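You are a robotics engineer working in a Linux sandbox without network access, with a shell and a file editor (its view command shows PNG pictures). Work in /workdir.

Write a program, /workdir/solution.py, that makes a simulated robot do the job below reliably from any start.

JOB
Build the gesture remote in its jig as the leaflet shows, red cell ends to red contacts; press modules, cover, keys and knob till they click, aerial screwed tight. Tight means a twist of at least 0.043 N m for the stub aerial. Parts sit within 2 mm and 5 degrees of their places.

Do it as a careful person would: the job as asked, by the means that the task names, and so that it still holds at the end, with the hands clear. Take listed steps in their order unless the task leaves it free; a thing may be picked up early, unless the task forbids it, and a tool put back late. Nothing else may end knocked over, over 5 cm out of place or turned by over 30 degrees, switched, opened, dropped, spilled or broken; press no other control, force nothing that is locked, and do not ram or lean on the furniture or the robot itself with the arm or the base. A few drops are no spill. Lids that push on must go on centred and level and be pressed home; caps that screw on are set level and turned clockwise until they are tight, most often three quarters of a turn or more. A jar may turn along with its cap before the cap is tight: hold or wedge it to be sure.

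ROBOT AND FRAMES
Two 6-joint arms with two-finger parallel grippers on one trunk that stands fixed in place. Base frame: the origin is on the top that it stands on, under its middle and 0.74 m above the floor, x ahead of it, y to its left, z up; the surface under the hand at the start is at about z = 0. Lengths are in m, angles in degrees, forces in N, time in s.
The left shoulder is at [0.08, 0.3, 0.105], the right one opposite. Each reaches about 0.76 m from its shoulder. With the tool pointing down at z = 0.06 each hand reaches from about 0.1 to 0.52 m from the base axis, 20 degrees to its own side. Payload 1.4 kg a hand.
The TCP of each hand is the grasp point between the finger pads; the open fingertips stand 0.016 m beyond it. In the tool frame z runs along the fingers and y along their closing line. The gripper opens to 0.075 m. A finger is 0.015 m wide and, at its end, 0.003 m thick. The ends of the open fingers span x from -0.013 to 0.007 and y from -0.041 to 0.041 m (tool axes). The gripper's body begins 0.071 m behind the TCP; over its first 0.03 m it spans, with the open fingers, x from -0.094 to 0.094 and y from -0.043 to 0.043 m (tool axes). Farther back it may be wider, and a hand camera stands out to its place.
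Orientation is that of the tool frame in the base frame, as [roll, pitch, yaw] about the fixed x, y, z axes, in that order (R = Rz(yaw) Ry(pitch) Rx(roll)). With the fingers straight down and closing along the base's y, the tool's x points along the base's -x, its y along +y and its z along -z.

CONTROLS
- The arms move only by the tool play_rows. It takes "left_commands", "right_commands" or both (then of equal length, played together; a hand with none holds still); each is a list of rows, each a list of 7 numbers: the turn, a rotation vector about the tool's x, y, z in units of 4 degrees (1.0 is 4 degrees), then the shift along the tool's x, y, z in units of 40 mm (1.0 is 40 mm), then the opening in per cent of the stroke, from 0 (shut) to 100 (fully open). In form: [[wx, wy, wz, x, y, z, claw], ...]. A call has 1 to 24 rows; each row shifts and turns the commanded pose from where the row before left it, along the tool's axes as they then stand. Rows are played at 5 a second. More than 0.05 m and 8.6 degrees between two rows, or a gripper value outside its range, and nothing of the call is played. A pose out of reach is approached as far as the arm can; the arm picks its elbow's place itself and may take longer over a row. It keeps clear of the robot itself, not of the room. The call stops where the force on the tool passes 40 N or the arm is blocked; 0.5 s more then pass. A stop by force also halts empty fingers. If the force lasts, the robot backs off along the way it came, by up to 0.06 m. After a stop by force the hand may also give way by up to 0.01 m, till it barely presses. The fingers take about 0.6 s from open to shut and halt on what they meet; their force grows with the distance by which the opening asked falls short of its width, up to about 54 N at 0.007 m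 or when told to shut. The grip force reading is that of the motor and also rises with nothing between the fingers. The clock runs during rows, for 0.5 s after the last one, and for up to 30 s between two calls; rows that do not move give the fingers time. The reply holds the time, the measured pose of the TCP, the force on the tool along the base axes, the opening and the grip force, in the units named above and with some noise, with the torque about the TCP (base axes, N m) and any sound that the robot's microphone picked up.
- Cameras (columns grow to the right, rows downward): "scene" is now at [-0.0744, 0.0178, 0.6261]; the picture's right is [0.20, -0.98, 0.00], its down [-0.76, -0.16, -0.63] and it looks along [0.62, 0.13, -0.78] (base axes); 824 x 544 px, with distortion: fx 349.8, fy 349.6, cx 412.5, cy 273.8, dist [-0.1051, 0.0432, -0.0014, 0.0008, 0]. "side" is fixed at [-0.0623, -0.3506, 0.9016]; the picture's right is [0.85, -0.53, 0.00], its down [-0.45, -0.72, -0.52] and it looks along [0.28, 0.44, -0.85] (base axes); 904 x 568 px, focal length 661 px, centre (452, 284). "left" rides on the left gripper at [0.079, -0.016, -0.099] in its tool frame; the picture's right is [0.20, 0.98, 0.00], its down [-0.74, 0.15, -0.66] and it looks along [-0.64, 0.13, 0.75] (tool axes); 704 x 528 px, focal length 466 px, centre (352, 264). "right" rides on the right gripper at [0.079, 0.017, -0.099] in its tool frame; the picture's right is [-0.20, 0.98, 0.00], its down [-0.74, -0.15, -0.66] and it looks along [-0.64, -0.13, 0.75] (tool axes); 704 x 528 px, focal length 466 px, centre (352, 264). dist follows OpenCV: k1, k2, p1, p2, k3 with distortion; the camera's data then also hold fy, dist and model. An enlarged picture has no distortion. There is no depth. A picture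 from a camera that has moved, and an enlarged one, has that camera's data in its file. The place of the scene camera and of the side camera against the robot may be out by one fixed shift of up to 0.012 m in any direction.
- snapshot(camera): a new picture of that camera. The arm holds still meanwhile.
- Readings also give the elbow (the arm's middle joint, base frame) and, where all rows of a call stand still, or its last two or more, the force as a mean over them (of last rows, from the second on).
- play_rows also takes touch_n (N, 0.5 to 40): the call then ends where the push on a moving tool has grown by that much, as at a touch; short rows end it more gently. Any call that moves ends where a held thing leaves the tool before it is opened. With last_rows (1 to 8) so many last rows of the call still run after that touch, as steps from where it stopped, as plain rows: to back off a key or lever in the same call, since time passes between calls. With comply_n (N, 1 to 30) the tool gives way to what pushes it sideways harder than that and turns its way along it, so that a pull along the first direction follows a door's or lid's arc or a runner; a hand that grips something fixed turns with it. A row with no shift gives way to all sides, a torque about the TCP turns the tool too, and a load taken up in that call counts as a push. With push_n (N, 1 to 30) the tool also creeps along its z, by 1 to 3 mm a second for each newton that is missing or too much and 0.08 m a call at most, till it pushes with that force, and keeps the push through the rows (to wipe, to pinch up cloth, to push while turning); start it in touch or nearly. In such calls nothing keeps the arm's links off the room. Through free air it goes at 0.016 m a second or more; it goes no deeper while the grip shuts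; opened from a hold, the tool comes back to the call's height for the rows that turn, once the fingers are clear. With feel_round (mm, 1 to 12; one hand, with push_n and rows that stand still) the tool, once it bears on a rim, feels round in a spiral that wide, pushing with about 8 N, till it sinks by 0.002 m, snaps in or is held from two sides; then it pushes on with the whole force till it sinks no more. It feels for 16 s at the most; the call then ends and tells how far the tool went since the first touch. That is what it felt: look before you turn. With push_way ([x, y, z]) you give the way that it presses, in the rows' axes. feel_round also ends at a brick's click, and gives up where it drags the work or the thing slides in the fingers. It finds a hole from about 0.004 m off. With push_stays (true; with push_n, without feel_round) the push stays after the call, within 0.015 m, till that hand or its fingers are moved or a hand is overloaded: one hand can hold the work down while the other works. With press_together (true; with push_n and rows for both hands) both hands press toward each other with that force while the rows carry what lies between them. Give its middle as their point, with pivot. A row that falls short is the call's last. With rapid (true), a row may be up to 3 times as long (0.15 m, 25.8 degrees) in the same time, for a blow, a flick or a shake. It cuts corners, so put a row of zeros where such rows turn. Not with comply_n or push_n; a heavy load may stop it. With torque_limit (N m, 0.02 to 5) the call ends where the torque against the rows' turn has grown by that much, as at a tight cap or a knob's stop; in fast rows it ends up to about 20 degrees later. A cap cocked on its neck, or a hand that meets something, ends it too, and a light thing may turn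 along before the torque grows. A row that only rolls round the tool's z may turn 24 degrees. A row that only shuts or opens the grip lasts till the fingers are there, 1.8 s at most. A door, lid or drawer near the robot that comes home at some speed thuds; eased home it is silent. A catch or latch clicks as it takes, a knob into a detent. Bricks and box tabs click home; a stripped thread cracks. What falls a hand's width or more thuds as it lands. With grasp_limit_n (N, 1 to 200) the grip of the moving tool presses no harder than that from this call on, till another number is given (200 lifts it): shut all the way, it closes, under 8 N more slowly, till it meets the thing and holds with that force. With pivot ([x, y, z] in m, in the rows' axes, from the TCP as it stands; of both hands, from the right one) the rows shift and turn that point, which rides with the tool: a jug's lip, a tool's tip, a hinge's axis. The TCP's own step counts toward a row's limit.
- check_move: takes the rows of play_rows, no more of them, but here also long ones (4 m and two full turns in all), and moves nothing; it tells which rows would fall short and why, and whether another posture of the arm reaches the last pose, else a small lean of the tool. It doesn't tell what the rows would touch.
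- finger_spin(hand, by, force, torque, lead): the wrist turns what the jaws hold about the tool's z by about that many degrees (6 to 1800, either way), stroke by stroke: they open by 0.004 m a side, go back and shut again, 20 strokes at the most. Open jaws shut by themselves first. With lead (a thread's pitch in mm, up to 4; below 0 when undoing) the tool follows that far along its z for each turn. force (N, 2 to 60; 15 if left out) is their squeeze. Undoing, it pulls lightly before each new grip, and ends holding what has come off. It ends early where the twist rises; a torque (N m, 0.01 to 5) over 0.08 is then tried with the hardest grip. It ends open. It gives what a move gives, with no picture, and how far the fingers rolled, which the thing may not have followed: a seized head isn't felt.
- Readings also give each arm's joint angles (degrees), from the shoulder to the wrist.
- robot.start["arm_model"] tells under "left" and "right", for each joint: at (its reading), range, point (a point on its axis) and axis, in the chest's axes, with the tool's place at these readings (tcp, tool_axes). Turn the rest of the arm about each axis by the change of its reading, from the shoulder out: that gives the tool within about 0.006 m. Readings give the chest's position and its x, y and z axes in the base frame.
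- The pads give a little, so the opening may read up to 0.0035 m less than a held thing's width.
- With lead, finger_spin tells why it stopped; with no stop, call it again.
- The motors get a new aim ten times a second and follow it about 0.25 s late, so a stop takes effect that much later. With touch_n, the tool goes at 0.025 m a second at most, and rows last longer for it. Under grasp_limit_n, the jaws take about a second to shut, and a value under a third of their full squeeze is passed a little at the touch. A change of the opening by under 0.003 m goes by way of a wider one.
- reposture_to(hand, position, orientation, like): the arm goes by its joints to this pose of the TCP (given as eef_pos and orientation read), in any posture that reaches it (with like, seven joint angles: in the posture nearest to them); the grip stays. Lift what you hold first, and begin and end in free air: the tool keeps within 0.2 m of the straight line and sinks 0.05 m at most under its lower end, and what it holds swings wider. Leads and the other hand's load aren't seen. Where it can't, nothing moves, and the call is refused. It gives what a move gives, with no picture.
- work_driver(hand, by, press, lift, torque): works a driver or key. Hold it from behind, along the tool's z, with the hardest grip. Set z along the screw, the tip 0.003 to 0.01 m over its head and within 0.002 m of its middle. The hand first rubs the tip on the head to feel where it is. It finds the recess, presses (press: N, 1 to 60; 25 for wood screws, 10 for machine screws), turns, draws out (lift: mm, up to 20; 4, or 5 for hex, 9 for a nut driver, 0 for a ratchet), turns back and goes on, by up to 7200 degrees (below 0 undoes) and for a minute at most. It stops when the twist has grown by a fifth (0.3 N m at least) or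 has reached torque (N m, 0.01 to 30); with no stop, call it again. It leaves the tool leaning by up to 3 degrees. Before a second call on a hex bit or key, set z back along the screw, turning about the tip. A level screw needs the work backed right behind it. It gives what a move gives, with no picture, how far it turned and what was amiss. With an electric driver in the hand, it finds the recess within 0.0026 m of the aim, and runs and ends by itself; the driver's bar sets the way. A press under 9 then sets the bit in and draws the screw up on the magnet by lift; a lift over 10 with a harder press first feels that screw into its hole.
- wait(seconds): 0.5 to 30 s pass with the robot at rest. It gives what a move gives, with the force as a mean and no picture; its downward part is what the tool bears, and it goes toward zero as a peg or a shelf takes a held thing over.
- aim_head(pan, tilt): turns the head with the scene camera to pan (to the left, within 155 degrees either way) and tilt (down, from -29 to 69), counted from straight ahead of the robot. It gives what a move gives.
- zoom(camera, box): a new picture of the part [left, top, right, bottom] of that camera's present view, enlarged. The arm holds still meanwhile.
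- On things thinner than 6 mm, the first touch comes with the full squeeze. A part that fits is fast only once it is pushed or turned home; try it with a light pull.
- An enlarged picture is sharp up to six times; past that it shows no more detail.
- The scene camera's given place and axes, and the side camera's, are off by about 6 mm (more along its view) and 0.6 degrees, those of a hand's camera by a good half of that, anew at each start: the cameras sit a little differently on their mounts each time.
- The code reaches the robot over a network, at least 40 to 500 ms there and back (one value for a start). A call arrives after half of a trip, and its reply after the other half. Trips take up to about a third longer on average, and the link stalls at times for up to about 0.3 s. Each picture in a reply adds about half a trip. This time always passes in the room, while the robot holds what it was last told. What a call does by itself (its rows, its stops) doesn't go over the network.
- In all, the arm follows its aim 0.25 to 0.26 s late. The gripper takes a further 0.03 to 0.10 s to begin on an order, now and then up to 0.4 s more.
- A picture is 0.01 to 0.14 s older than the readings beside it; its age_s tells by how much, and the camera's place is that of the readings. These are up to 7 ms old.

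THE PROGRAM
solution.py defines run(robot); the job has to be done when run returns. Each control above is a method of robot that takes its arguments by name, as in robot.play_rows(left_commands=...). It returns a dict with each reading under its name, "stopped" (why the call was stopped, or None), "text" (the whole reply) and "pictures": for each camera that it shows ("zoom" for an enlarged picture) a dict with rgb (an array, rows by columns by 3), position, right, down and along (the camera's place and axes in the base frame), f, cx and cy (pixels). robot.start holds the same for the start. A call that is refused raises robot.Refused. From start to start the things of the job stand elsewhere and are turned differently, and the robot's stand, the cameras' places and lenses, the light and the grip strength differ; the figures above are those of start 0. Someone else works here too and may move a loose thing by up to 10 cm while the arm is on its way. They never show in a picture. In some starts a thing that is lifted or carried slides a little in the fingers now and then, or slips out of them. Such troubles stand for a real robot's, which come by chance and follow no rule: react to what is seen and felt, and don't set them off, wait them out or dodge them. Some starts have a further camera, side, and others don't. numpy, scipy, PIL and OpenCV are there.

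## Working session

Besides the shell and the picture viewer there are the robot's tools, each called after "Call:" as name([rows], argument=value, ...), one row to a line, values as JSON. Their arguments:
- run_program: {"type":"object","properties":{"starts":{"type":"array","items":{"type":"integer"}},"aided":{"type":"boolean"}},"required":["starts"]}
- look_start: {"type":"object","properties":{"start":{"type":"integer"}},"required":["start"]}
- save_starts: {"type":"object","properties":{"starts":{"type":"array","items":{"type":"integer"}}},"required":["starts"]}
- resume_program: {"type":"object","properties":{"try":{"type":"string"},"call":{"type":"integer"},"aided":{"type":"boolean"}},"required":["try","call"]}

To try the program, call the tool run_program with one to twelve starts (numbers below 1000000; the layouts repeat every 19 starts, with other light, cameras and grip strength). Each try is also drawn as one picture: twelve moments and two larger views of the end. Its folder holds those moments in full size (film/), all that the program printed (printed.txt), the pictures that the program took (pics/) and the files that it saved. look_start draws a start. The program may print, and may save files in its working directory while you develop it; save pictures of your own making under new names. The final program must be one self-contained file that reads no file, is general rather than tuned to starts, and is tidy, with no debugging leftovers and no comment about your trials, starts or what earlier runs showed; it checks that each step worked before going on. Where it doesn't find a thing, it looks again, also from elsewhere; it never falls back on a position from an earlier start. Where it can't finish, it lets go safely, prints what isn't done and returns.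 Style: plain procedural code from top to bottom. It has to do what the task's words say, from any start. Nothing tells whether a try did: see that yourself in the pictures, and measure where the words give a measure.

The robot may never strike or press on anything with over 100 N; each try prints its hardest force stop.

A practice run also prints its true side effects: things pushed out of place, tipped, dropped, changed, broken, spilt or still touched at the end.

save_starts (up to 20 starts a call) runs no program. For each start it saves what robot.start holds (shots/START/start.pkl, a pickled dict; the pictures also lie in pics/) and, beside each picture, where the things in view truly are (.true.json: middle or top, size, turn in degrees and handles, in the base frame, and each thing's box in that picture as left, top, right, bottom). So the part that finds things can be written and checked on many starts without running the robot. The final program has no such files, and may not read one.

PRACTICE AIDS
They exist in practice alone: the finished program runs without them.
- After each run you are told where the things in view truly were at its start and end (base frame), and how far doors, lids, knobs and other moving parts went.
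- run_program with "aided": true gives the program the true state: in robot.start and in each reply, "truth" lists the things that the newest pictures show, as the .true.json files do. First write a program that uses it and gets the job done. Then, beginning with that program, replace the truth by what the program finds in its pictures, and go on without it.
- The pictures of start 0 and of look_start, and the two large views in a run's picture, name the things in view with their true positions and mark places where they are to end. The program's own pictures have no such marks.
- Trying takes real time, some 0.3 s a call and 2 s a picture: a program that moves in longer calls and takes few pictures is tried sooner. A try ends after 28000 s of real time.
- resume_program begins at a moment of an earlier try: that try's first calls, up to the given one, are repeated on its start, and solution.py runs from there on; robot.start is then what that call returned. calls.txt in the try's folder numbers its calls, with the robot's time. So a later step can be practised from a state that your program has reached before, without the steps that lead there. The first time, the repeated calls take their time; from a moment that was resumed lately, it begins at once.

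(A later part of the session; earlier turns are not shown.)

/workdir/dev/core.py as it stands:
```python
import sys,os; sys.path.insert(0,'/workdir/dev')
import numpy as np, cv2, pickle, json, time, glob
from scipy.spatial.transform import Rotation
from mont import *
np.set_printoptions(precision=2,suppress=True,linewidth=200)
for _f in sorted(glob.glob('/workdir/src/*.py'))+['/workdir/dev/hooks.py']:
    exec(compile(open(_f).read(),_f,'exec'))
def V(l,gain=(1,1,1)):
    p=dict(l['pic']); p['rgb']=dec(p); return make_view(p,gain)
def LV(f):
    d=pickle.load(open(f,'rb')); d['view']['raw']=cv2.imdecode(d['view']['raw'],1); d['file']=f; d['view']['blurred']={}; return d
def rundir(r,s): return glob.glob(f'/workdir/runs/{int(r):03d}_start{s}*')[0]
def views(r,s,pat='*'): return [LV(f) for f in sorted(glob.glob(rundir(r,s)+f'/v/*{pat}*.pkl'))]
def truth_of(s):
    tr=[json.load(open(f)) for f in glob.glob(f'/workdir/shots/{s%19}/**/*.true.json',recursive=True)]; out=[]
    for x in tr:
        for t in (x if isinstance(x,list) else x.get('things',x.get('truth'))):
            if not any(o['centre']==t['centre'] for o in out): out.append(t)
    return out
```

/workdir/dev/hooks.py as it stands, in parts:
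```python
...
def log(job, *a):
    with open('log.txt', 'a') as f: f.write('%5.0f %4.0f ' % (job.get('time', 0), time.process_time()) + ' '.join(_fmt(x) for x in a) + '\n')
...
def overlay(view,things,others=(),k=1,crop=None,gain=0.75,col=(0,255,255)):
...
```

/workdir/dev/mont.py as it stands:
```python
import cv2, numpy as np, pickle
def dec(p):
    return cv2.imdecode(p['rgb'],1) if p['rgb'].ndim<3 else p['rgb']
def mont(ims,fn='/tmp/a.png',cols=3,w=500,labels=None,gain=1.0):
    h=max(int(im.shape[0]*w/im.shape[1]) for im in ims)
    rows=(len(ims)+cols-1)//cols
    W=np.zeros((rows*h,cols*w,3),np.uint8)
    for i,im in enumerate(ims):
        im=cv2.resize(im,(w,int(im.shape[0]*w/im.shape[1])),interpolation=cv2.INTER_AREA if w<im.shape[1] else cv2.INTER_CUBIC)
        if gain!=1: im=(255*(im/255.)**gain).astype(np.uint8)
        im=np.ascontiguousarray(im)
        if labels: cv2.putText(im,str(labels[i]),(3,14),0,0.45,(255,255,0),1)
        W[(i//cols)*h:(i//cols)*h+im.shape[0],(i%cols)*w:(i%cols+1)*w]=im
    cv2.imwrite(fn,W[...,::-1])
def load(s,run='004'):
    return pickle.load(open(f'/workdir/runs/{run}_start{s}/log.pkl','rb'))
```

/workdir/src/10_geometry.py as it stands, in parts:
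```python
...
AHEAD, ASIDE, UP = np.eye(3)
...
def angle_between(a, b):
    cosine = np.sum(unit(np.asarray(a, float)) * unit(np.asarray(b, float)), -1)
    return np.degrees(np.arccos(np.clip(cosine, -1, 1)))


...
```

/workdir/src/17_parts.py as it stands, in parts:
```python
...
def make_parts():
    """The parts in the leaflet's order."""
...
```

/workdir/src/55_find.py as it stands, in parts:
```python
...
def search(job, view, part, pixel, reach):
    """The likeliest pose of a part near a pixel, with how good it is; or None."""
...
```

```bash
cd /workdir; ls runs/020_start22/v | grep look_cell | tail -2; grep -B1 "look cell None" runs/020_start22/log.txt | head -3 | cut -c1-200; grep -B3 "look cell None" runs/020_start22/log.txt | grep search | head -2 | cut -c1-200;  for s in 20 38; do grep -B12 "ERR.*cover is not" runs/020_start$s/log.txt | grep -v "checkpoint\|sink" | cut -c1-160 | tail -n 7; grep "found cover" runs/020_start$s/log.txt; done; python - <<'EOF'
import sys; sys.path.insert(0,'/workdir/dev')
from core import *
P={p['name']:p for p in make_parts()}
ims=[]
for s,pat,k in [(22,'look_cell',-1),(20,'look_cover',0),(38,'look_cover',0),(21,'look_radio',-1)]:
    d=views(20,s,pat)[k]; ims.append(cv2.resize(overlay(d['view'],[(P[d['name']]['shape'],d['before'])]),(600,450)))
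cv2.imwrite('/tmp/a.png',np.vstack([np.hstack(ims[:2]),np.hstack(ims[2:])])[...,::-1])
EOF
```

```text
070_look_cell.pkl
075_look_cell.pkl
  178   38   view 28 look cell
  178   38 look cell None None None None
--
  178   38   search cell [(67, 0.24, 0.1, 45), (1, 0.15, -0.1, 41), (34, 0.25, 0.01, 38)]
  205   40   search cell [(46, 0.18, 0.08, 47), (-2, 0.16, -0.13, 41), (29, 0.27, -0.03, 37)]
  817   66   view 127 placed buzzer
  817   66 DONE buzzer fast True off 0.17
  817   66 plan cover right 2.08 True tilt 20.06 680.51 170.18
  836   66 locate right 0.74 [-0.8 -1.3 0.1 0.0 -0.0 -0.1]
  836   67   view 128 look cover
  836   67 look cover None None None None
  836   67 ERR 530 the cover is not where it was 
   18    3 found cover [448.1 -144.7 33.8] 0.19 0.84 0.90
  852   73 found cover [470.4 -182.2 33.9] 0.19 0.83 0.88
  556   59   view 84 placed buzzer
  556   59 DONE buzzer fast True off 0.20
  556   60 plan cover right 3.80 False tilt 0.30 653.93 100.20
  574   60 locate right 0.47 [1.4 -0.1 0.0 -0.6 -0.0 0.5]
  574   60   view 85 look cover
  574   60 look cover None None None None
  574   60 ERR 388 the cover is not where it was 
   17    3 found cover [402.2 -147.3 32.6] 0.30 0.80 0.89
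  574   62 found cover [397.9 -73.9 34.1] 0.80 0.78 0.70
```

View /tmp/a.png

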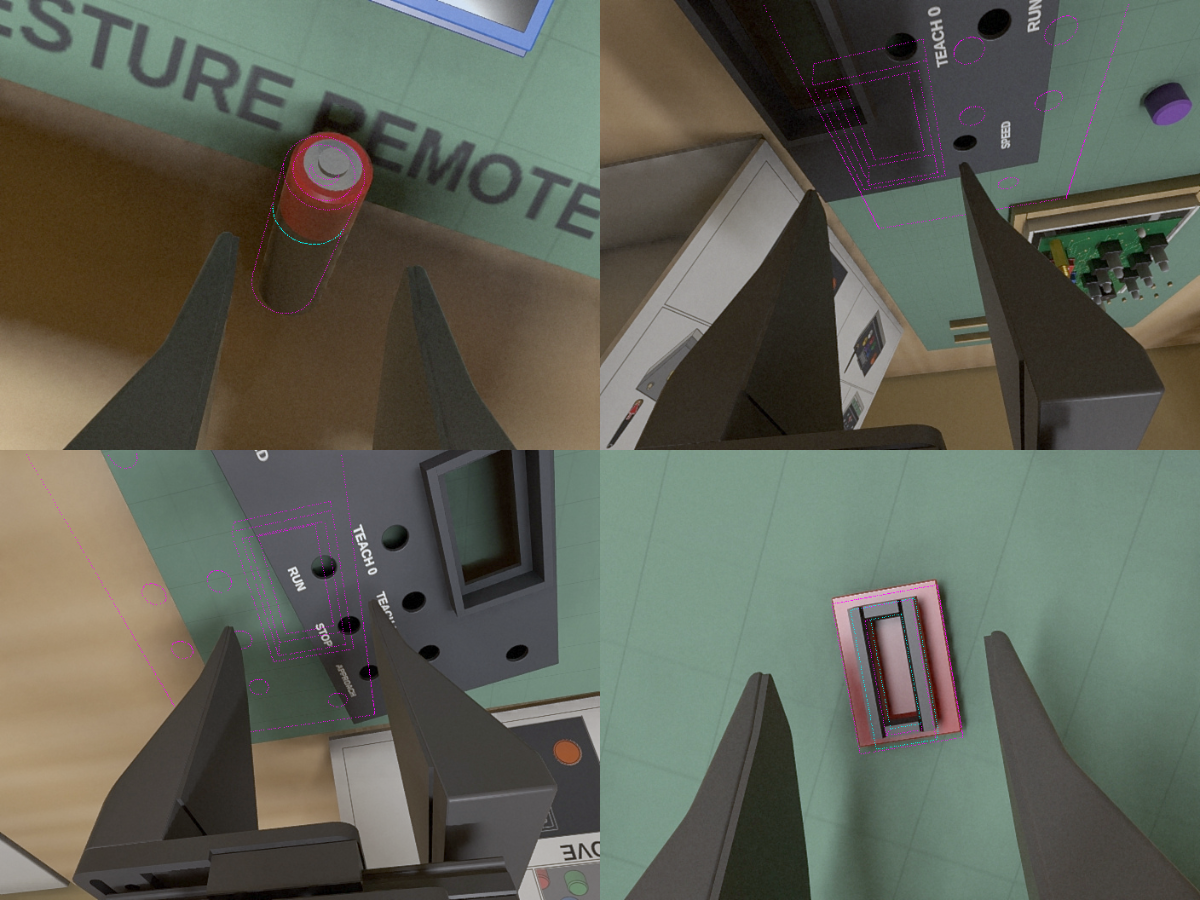

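```bash
cd /workdir; grep "search radio" runs/020_start21/log.txt | tail -n 7 | cut -c1-220; (python dev/t13.py 0 1 2 3 4 5 6 7 8 9 > /tmp/m1.txt &  python dev/t13.py 10 11 12 13 14 15 16 17 18 > /tmp/m2.txt; wait); cat /tmp/m1.txt /tmp/m2.txt | python -c "
import sys,re
for l in sys.stdin:
    h=l.split(' ',2); print(h[0],h[1],' | '.join(x.strip() for x in h[2].split('|') if 'FAIL' in x or re.search(r'>[1-9]',x) or any(float(v)>6.5 for v in re.findall(r'[lr](\d+\.\d)\(',x))))"
```

```text
  458   53   search radio module [(143, 0.32, 0.39, 178), (69, 0.14, 0.28, 0)]
  460   54   search radio module [(224, 0.33, 0.42, 178)]
  463   55   search radio module [(145, 0.34, 0.38, 178), (79, 0.2, 0.28, 1)]
  472   56   search radio module [(144, 0.32, 0.38, 178), (66, 0.13, 0.27, 1)]
  474   57   search radio module [(224, 0.33, 0.42, 178)]
  477   58   search radio module [(146, 0.34, 0.39, 178), (74, 0.17, 0.28, 0)]
  490   59   search radio module [(361, 0.45, 0.68, 177)]
0 4s 
1 5s yellow l8.8(40,40)>0 r0.3(0,0)
2 4s radio  r22.5(30,40)>101 r18.0(8,30)>77 l9.1(28,40)>0 l0.8(10,10)
3 5s radio  r13.4(43,45)>0 l1.0(0,0) | buzzer l8.8(40,40)>0 l0.5(0,0) | green  r8.8(40,40)>0 l0.3(0,0)
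4 4s cell l10.4(15,0)>0 r0.8(0,0)
5 2s 
6 6s radio  r22.8(30,40)>101 l18.2(8,40)>60 l6.5(21,30)>0 l0.8(10,10)
7 7s blue k r25.5(40,35)>89 r8.9(40,35)>0 l0.6(0,0) | yellow r22.5(40,35)>89 r8.6(40,35)>0 l0.9(0,0) | knob l8.8(40,40)>0 l0.0(0,0)
8 4s cell l6.7(15,0)>0 l2.8(10,10)
9 3s purple r20.0(30,0)>89 r8.8(40,40)>0 r0.6(0,0) | yellow FAIL
10 3s cell l13.7(29,45)>0 r1.8(0,0) | screen FAIL
11 4s white  r22.5(40,35)>89 r9.3(30,40)>0 r0.3(0,0)
12 6s screen r9.2(1,30)>0 r0.9(0,0) | yellow r9.7(40,35)>0 r0.3(0,0) | green  r22.5(40,35)>89 r9.3(30,40)>0 l0.3(0,0) | red ke FAIL
13 3s white  FAIL
14 3s 
15 5s 
16 4s screen r9.4(35,30) | red ke r8.6(40,35)>0 r0.3(0,0)
17 4s cell r6.6(20,15)>0 r1.8(0,0)
18 3s green  r8.8(40,40)>0 l0.3(0,0)
```

```bash
cd /workdir; python - <<'EOF'
import sys; sys.path.insert(0,'/workdir/dev')
from core import *
for s in range(19):
    print(s,'; '.join('%s %d (z %s)'%(t['name'].split()[0],t['tilt'],t['foot_top_z']) for t in truth_of(s) if t['tilt']>4 and 'aerial' not in t['name']), [ (t['tilt'],t['centre']) for t in truth_of(s) if 'aerial' in t['name']])
ims=[]
for d in views(20,21,'look_radio')[-4:-1]+views(20,21,'hand_radio')[:1]:
    ims.append(cv2.resize(overlay(d['view'],d['things'][:1]),(500,375))); print(d['file'], angle_between(d['things'][0][1][:3,2],UP))
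cv2.imwrite('/tmp/a.png',np.vstack([np.hstack(ims[:2]),np.hstack(ims[2:])])[...,::-1])
EOF
```

```text
0 red-tipped 104 (z [-0.001, 0.016]) []
1 red-tipped 45 (z [-0.003, 0.037]); yellow 90 (z [-0.003, 0.019]) []
2 red-tipped 162 (z [-0.002, 0.016]); radio 180 (z [0.0, 0.013]) []
3 red-tipped 36 (z [0.0, 0.042]); radio 103 (z [-0.001, 0.019]); buzzer 90 (z [-0.002, 0.017]); green 90 (z [-0.003, 0.019]) []
4 red-tipped 99 (z [-0.001, 0.015]); red-tipped 128 (z [-0.003, 0.017]); screen 18 (z [-0.003, 0.027]) []
5  []
6 radio 180 (z [0.0, 0.013]) []
7 screen 39 (z [-0.005, 0.023]); blue 90 (z [-0.003, 0.019]); yellow 180 (z [0.0, 0.012]); speed 90 (z [-0.002, 0.026]) []
8 remote 12 (z [-0.004, 0.071]) []
9 red-tipped 146 (z [-0.003, 0.017]); purple 85 (z [-0.003, 0.019]); yellow 85 (z [-0.003, 0.019]) []
10 red-tipped 33 (z [-0.003, 0.017]); screen 39 (z [-0.005, 0.023]) []
11 red-tipped 23 (z [-0.002, 0.016]); white 180 (z [0.0, 0.012]) []
12 screen 39 (z [-0.005, 0.023]); yellow 90 (z [-0.003, 0.019]); green 180 (z [0.0, 0.012]); red 90 (z [-0.002, 0.017]) []
13 white 86 (z [-0.003, 0.019]) []
14 red-tipped 33 (z [-0.001, 0.04]); red-tipped 26 (z [-0.001, 0.035]) []
15 red-tipped 146 (z [-0.003, 0.017]) []
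16 screen 18 (z [-0.003, 0.027]); red 90 (z [-0.003, 0.019]) []
17  []
18 green 90 (z [-0.002, 0.017]) []
/workdir/runs/020_start21/v/061_look_radio_module.pkl 174.1656768865958
/workdir/runs/020_start21/v/063_look_radio_module.pkl 177.78157759790284
/workdir/runs/020_start21/v/062_hand_radio_module.pkl 111.39788020636699Traceback (most recent call last):
  File "<stdin>", line 8, in <module>
    return _nx.concatenate(arrs, 0, dtype=dtype, casting=casting)
           ~~~~~~~~~~~~~~~^^^^^^^^^^^^^^^^^^^^^^^^^^^^^^^^^^^^^^^
ValueError: all the input array dimensions except for the concatenation axis must match exactly, but along dimension 1, the array at index 0 has size 1000 and the array at index 1 has size 500
```

View /tmp/a.png

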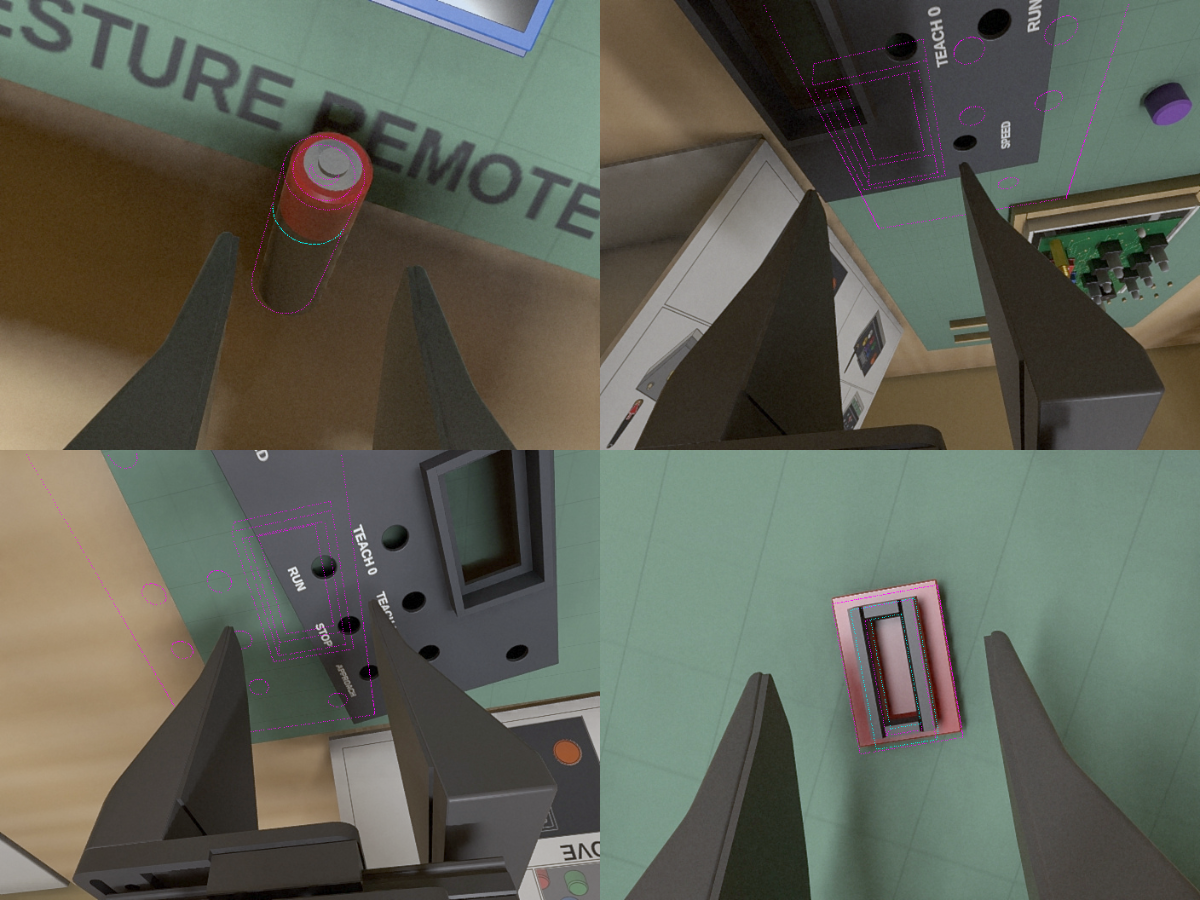

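```bash
cd /workdir; W=170 ./lg 20 20 3000 "." | grep -v "checkpoint\|view\|locate\|search" | awk '$1>=418 && $1<=556' | grep -v "sink" | cut -c1-170 | head -n 48; echo; W=260 ./lg 20 23 3000 "." | grep -v "checkpoint\|view\|locate\|search" | awk '$1>=105 && $1<=140' | head -n 20
```

```text
  422   42 drawn [-0.1 1.5 2.7]
  424   42 lowered cell [0.4 1.7 0.1]
  424   42 release gap 5.00
  427   42 remote 0.51 [0.0 0.0 0.0 -0.0 -0.0 -0.1]
  427   42 placed cell [105.7 78.7 67.4 94.5 88.1 69.6] 0.67 [0.7 -0.3 -0.8 -0.3 9.5 -0.2] off 0.68
  427   42 DONE cell fast False off 0.68
  427   42 plan board left 0.33 True tilt 0.03 256.68 1.78
  433   43 look board (0.54 0.70) [0.0 -2.9 0.1] 0.06 26.45
  433   43 plan board left 0.01 True tilt 0.06 3.28 0.43
  442   43 grip 41.00 40.00 [0.6 0.1 0.3] gap 5.00
  449   43 remote 0.60 [0.1 0.0 -0.1 -0.0 -0.0 -0.1]
  449   44 in hand board 0.48 [0.3 -0.1 0.4 0.4 0.3 0.2] w 40.00 []
  449   44 aimed 0.52 0.54
  456   44 remote 0.58 [0.1 0.0 -0.1 -0.0 -0.0 -0.1]
  456   44 in hand board 0.47 [-0.0 0.0 0.1 -0.0 0.0 0.0] w 40.00 []
  456   44 aimed 0.57 0.53
  461   44 over board [0.2 0.2 8.5] [0.0 0.0 0.0]
  463   44 lowered board [-0.1 1.4 4.7]
  465   44 pushed 4 [-0.1 1.1 5.3] False
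  465   44 release gap 5.00
  468   44 remote 0.33 [0.2 0.1 0.1 -0.0 -0.0 0.1]
  468   45 placed board [51.6 74.5 74.2] 0.56 [0.9 1.0 4.5 -2.4 -6.5 -0.1] off 6.11
  468   45 NOT YET board fast False off 6.11
  472   45 remote 0.44 [0.1 0.1 0.0 -0.0 -0.0 -0.1]
  472   45 placed board [52.4 72.2 71.6] 0.57 [0.9 0.7 4.4 -2.2 -6.6 -0.0] off 5.91
  472   45 NOT YET board fast False off 5.91
  472   45 plan board left 0.26 True tilt 7.01 9.25 7.26
  475   46 look board (0.57 0.56) [-0.0 0.6 0.4] 7.07 33.69
  475   46 plan board left 0.16 True tilt 7.07 1.13 0.70
  484   46 grip 41.00 40.00 [0.4 0.3 0.8] gap 5.00
  488   47 remote 0.53 [0.0 0.0 -0.1 -0.0 0.0 -0.0]
  488   47 in hand board 0.48 [0.2 -0.0 0.7 0.2 0.6 0.2] w 40.00 []
  488   47 aimed 1.31 0.67
  497   47 remote 0.56 [0.0 -0.0 -0.1 -0.0 -0.0 -0.1]
  497   48 in hand board 0.43 [0.0 -0.0 -0.0 0.1 0.0 -0.0] w 40.00 [42.8 42.1 42.2 42.9 24.5 17.5 9.6 13.8]
  497   48 aimed 1.26 0.74
  502   48 over board [0.1 0.2 7.5] [0.0 0.0 0.0]
  504   48 lowered board [0.7 2.4 4.5]
  506   48 pushed 4 [0.9 2.3 5.0] False
  506   48 release gap 5.00
  509   49 remote 0.32 [0.1 -0.2 0.0 0.0 -0.0 -0.0]
  509   49 placed board [47.4 73.8 70.0] 0.56 [1.2 3.1 4.4 -2.3 -6.8 -0.1] off 4.90
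  509   49 NOT YET board fast False off 4.90
  512   49 remote 0.39 [0.1 0.3 -0.0 -0.0 -0.0 -0.1]
  512   50 placed board [51.1 70.9 69.9] 0.58 [1.3 2.6 4.3 -2.1 -6.7 -0.1] off 4.59
  512   50 NOT YET board fast False off 4.59
  512   50 plan board left 0.26 True tilt 7.00 8.53 6.90
  516   50 look board (0.55 0.59) [0.0 0.9 0.7] 7.31 33.64

  105   30 fingers right 0.50 [1.6 0.9 -0.2 0.5 0.1 -0.8]
  105   31 errors [-0.3 0.2 0.2 0.2 -0.6 -1.5 0.5 -0.6 0.1 0.0 -0.6 -0.1 -0.6 -0.4 -0.1 1.4 0.3 -0.1 -0.1 0.0]
  105   32 plan cell left 12.59 False tilt 30.28 356.45 48.03
  120   32   reply 67  {'left hand out of reach, approached as far as the arm can': "row 18 (row 18: the arm would meet the robot's body; short by 0.003 m and 0.0 degrees)"} F [-0.5 1.6 1.1] [0.5 3.2 -2.7]
  120   32 travel fell short 25.75 0.98
  123   34 look cell (0.68 0.78) [0.5 1.9 -1.7] 0.47 1.06
  123   34 plan cell left 9.06 False tilt 14.66 5.31 15.86
  126   34   reply 72  {'left hand out of reach, approached as far as the arm can': "row 1 (row 1: the arm would meet the robot's body; short by 0.004 m and 8.0 degrees)"} F [0.6 0.8 -1.9] [1.3 2.4 -1.8]
  127   34   reply 73  {'left hand out of reach, approached as far as the arm can': "row 1 (row 1: the arm would meet the robot's body; short by 0.005 m and 6.0 degrees)"} F [2.2 2.1 -0.8] [0.3 2.3 -2.4]
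  127   34    sink 22.00 [2.0 -4.3 35.4] [-14.3 4.5 -1.8]
  128   34   reply 74  {'left hand out of reach, approached as far as the arm can': "row 1 (row 1: the arm would meet the robot's body; short by 0.011 m and 7.0 degrees)"} F [0.7 1.8 -0.2] [0.4 2.4 -1.8]
  128   34    sink 14 [1.6 -4.2 35.0] [-14.0 4.7 -1.8]
  129   34   reply 75  {'left hand out of reach, approached as far as the arm can': "row 1 (row 1: the arm would meet the robot's body; short by 0.009 m and 5.0 degrees)"} F [1.4 1.2 -1.5] [-0.1 2.5 -0.7]
  129   34    sink 9 [1.6 -4.2 35.0] [-14.0 4.7 -1.9]
  129   34   reply 76  {'left hand out of reach, approached as far as the arm can': "row 1 (row 1: the arm would meet the robot's body; short by 0.009 m and 5.0 degrees)"} F [0.6 1.4 -0.1] [0.1 1.7 -1.1]
  129   34    sink 4 [1.6 -4.2 35.0] [-14.0 4.7 -1.9]
  130   34   reply 77  {'left hand out of reach, approached as far as the arm can': "row 1 (row 1: the arm would meet the robot's body; short by 0.012 m and 5.0 degrees)"} F [1.0 1.3 -0.7] [-0.6 2.1 -1.3]
  130   35    sink 0 [1.6 -4.2 35.0] [-14.0 4.7 -1.9]
  131   35   reply 78  {'left hand out of reach, approached as far as the arm can': "row 1 (row 1: the arm would meet the robot's body; short by 0.012 m and 5.0 degrees)"} F [1.0 2.3 0.5] [0.4 2.6 -1.5]
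  131   35    sink 0 [1.6 -4.2 35.0] [-14.0 4.7 -1.9]
```

```bash
cd /workdir; python - <<'EOF'
import glob,re,numpy as np,collections
L=collections.defaultdict(list)
for f in glob.glob('runs/020_start*/log.txt')+glob.glob('runs/017_start*/log.txt'):
    ls=open(f).read().splitlines()
    for i,l in enumerate(ls):
        if re.match(r'\s*\d+\s+\d+ grip ',l):
            j=i-1
            while 'sink' in ls[j]:
                m=re.search(r'sink (\S+) \[(\S+) (\S+) (\S+)\]',ls[j]); r=float(m[1]); L[r if r in(14,9,4,0) else 99].append((np.hypot(float(m[2]),float(m[3])),float(m[4])-r)); j-=1
for k in sorted(L): a=np.array(L[k]); print(k,len(a),'lat',np.percentile(a[:,0],[50,90,97,100]).round(1),'z',np.percentile(a[:,1],[0,3,50,90,97,100]).round(1))
EOF
```

```text
0.0 109 lat [0.7 1.3 1.7 2.6] z [-1.7 -1.   0.2  2.1  3.1  4.5]
4.0 100 lat [0.7 1.2 1.5 1.7] z [-1.9 -1.3  0.1  1.   1.5  2.1]
9.0 100 lat [0.7 1.3 1.7 2.2] z [-4.5 -1.7  0.   1.1  1.3  3.3]
14.0 100 lat [0.8 1.7 2.  3.7] z [-2.3 -1.1  0.6  2.2  3.   4.4]
99 100 lat [1.1 2.7 4.1 5.1] z [-4.9 -1.8  0.8  2.   2.3  2.6]
```

```bash
cd /workdir; cat dev/t18.py | head -30; cat src/25_colours.py; grep -h "lowered .* \[" runs/020*/log.txt runs/017*/log.txt runs/016*/log.txt | grep -v view | sed 's/.*lowered //; s/[a-z]* key/key/; s/[a-z]* module/module/' | awk '{k=$1; z=$NF; gsub(/\]/,"",z); a[k]=a[k]" "z} END{for(k in a) print k, a[k]}' | cut -c1-400
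```

```text
# offline: explain_view on logged close views; look pipeline on logged looks.  args: run start...
from core import *
from t13 import NAMES
LOG=[]
def log(job,*a): LOG.append(' '.join(_fmt(x) for x in a))
import core; core.log=log; from core import _fmt
def mkjob(d,s):
    st=pickle.load(open(f'/workdir/shots/{s%19}/start.pkl','rb'))
    job={'arms':[make_arm(st,h) for h in('left','right')],'parts':make_parts(),'bench':d['bench']}; update_bench(job); mark_out(job)
    for a in job['arms']: a['read']=rest_pose(a,100)
    return job
if __name__=='__main__':
  run=sys.argv[1]; ims=[]; lab=[]
  for s in map(int,sys.argv[3:]):
    tr=truth_of(s)
    if 'c' in sys.argv[2]:
      for d in views(run,s,'close'):
        job=mkjob(d,s); v=d['view']; t=time.time(); set_exposure(job,v); LOG.clear(); explain_view(job,v); out=[]
        for p in job['parts']:
            if p['T'] is None: continue
            c=carry(p['T'],p['shape']['middle']); ts=[t_ for t_ in tr if NAMES.get(t_['name'],t_['name'].replace(' cap',''))==p['name']]
            t_=min(ts,key=lambda t_:np.linalg.norm(c-t_['centre'])) if ts else dict(centre=c,tilt=0)
            sh=[l for l in LOG if l.startswith('found '+p['name'])][0].split()[-2:]
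            out.append('%s %.0f z%.0f %.0f/%d %s'%(p['name'][:6],np.linalg.norm(c-t_['centre'])*1000,(c[2]-t_['centre'][2])*1000,abs(90-angle_between(p['T'][:3,0],UP)) if p['name']=='cell' else angle_between(p['T'][:3,2],UP),t_['tilt'],','.join(sh)))
        print(os.path.basename(d['file'])[:3],'%.1fs'%(time.time()-t),' | '.join(out))
    if 'l' in sys.argv[2]:
      prev=None
      for d in views(run,s):
        if d['tag'].startswith('look'):
            job=mkjob(d,s); v=d['view']; name=d['tag'][5:]; set_exposure(job,v); LOG.clear()
# ---------------------------------------------------------------- colours in light and shade

PALETTE = list(COLOURS)
PALETTE_RGB = np.array(list(COLOURS.values()), np.float32)
PART_COLOURS = ('red', 'orange', 'yellow', 'green', 'blue', 'purple', 'white', 'black', 'board', 'brass')
LOOKS_LIKE = {'cover': 'black', 'finger': 'black', 'tray': 'white', 'jig': 'wood', 'rim': 'wood', 'grey': 'any'}
DARKNESS, TINT_STEP, TINT_COUNT = 14.0, 0.065, 50
SHADE = np.array([0.09, 0.06, 0.02])


def lighting(direct, depth=1.0):
    """How bright red, green and blue look with that share of the direct light; what is left in shade is brownish."""
    return (direct + (1 - direct) * SHADE[0] * (SHADE / SHADE[0]) ** depth) ** (1 / 2.2)


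def tint_index(rgb):
    steps = np.clip(np.log(np.maximum(rgb, 0) / DARKNESS + 1) / TINT_STEP + 0.5, 0, TINT_COUNT - 1).astype(int)
    return steps @ [TINT_COUNT ** 2, TINT_COUNT, 1]


def tint_tables(count=60000):
    """For each colour and each tint in a picture: how often the colour shows as that tint, and how well the two suit."""
    chance = np.random.default_rng(0)
    direct = np.where(chance.random((count, 1)) < 0.45, 1.0, chance.random((count, 1)) ** 3)
    dimming = chance.normal(0, 0.15, (count, 1)) - chance.exponential(0.18, (count, 1)) * (1 - direct)
    light = lighting(direct, chance.uniform(0.3, 1.9, (count, 1))) * np.exp(dimming)
    sheen = chance.exponential(1, (count, 1)) ** 1.5
    cast, grain = np.exp(chance.normal(0, 0.025, (count, 3))), chance.normal(0, 1.2, (count, 3))
    often, suits = [], []
    for name, colour in zip(PALETTE[:-1], PALETTE_RGB):
        gloss = 7 if name in MATT else 32
        seen = np.minimum((colour ** 2.2 + sheen * gloss ** 2.2) ** (1 / 2.2) * light, 300) * cast + grain
        counts = np.bincount(tint_index(seen), minlength=TINT_COUNT ** 3).reshape([TINT_COUNT] * 3).astype(np.float32) / count
        often.append(gaussian_filter(counts, 0.6).ravel() + 0.05 * gaussian_filter(counts, 2.0).ravel())
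        suits.append(1 - 1 / (1 + gaussian_filter(counts, 1.4).ravel() / 1e-5))
    return np.array(often + [0 * often[0] + 2e-6]), np.array(suits + [0 * suits[0] + 0.9])


TINT_ODDS, TINT_SUITS = tint_tables()


def colour_shares(image, favoured=()):
    """For each pixel, how likely it is to show the ground and each of the parts' colours."""
    index = tint_index(image)
    odds = {name: TINT_ODDS[PALETTE.index(name)][index] * (5 if name in ('mat', 'wood', *favoured) else 1)
            for name in ('mat', 'wood') + PART_COLOURS}
    total = sum(odds.values()) + 2e-7
    return {name: value / total for name, value in odds.items()}


key  1.3 -0.2 1.5 1.1 0.3 1.5 1.2 1.2 1.0 1.6 0.8 0.4 0.9 1.5 0.6 0.7 0.5 1.2 0.7 1.4 2.0 0.9 0.2 2.2 0.9 1.2 1.7 1.0 0.5 2.7 1.4
board  4.7 4.5 1.4 -0.1 0.7 0.5 2.3 -0.2 0.4 0.5 4.8 1.6 -0.8 3.8 4.3 -0.5
cell  0.0 -0.3 0.1 -0.2 0.5 0.5 0.6 0.7 3.2 -0.4 -0.5 0.4 2.5 0.4 3.1 -0.1 -0.4 0.8 0.5 4.1 4.2 4.3 0.4 4.8 4.4 4.7 4.0 4.4 -0.9 -1.2 -0.3 -3.1 3.9 2.2 2.3 0.9 3.2 -0.5
module  4.3 2.2 3.6 1.7 2.1 2.9 1.0 1.2 5.9 5.0 5.9 5.5 5.2 5.4 6.1 6.0 6.2 5.4 5.9 2.0 3.0 2.2 2.2 2.1 2.9 2.8 2.2 2.5 2.2 0.8
aerial  6.5 2.3 2.6 2.8 2.5 2.9 4.7 2.3 2.4 2.5 2.5 2.3 2.8 2.5 1.8 3.0 2.3 4.1 5.0 5.2 4.2
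knob  0.9 0.6 0.3 1.2 0.7
cover  1.2 3.1 4.1 1.1 2.5 2.9 1.0 2.5 2.9 2.6
buzzer  1.2 1.7 1.6 1.6 0.4 1.8 0.5
```

```bash
cd /workdir; ls; wc -l src/*; du -sh runs
```

```text
build.py
dev
lg
old
pics
runs
shots
solution.py
src
start0
    13 src/00_head.py
   168 src/10_geometry.py
    83 src/15_things.py
    90 src/17_parts.py
   119 src/20_arm.py
    50 src/25_colours.py
   210 src/30_edges.py
   154 src/40_room.py
   183 src/45_motion.py
   207 src/50_views.py
   317 src/55_find.py
   163 src/60_plan.py
   134 src/70_skills.py
   241 src/75_fit.py
    95 src/90_run.py
  2227 total
1.5G	runs
```

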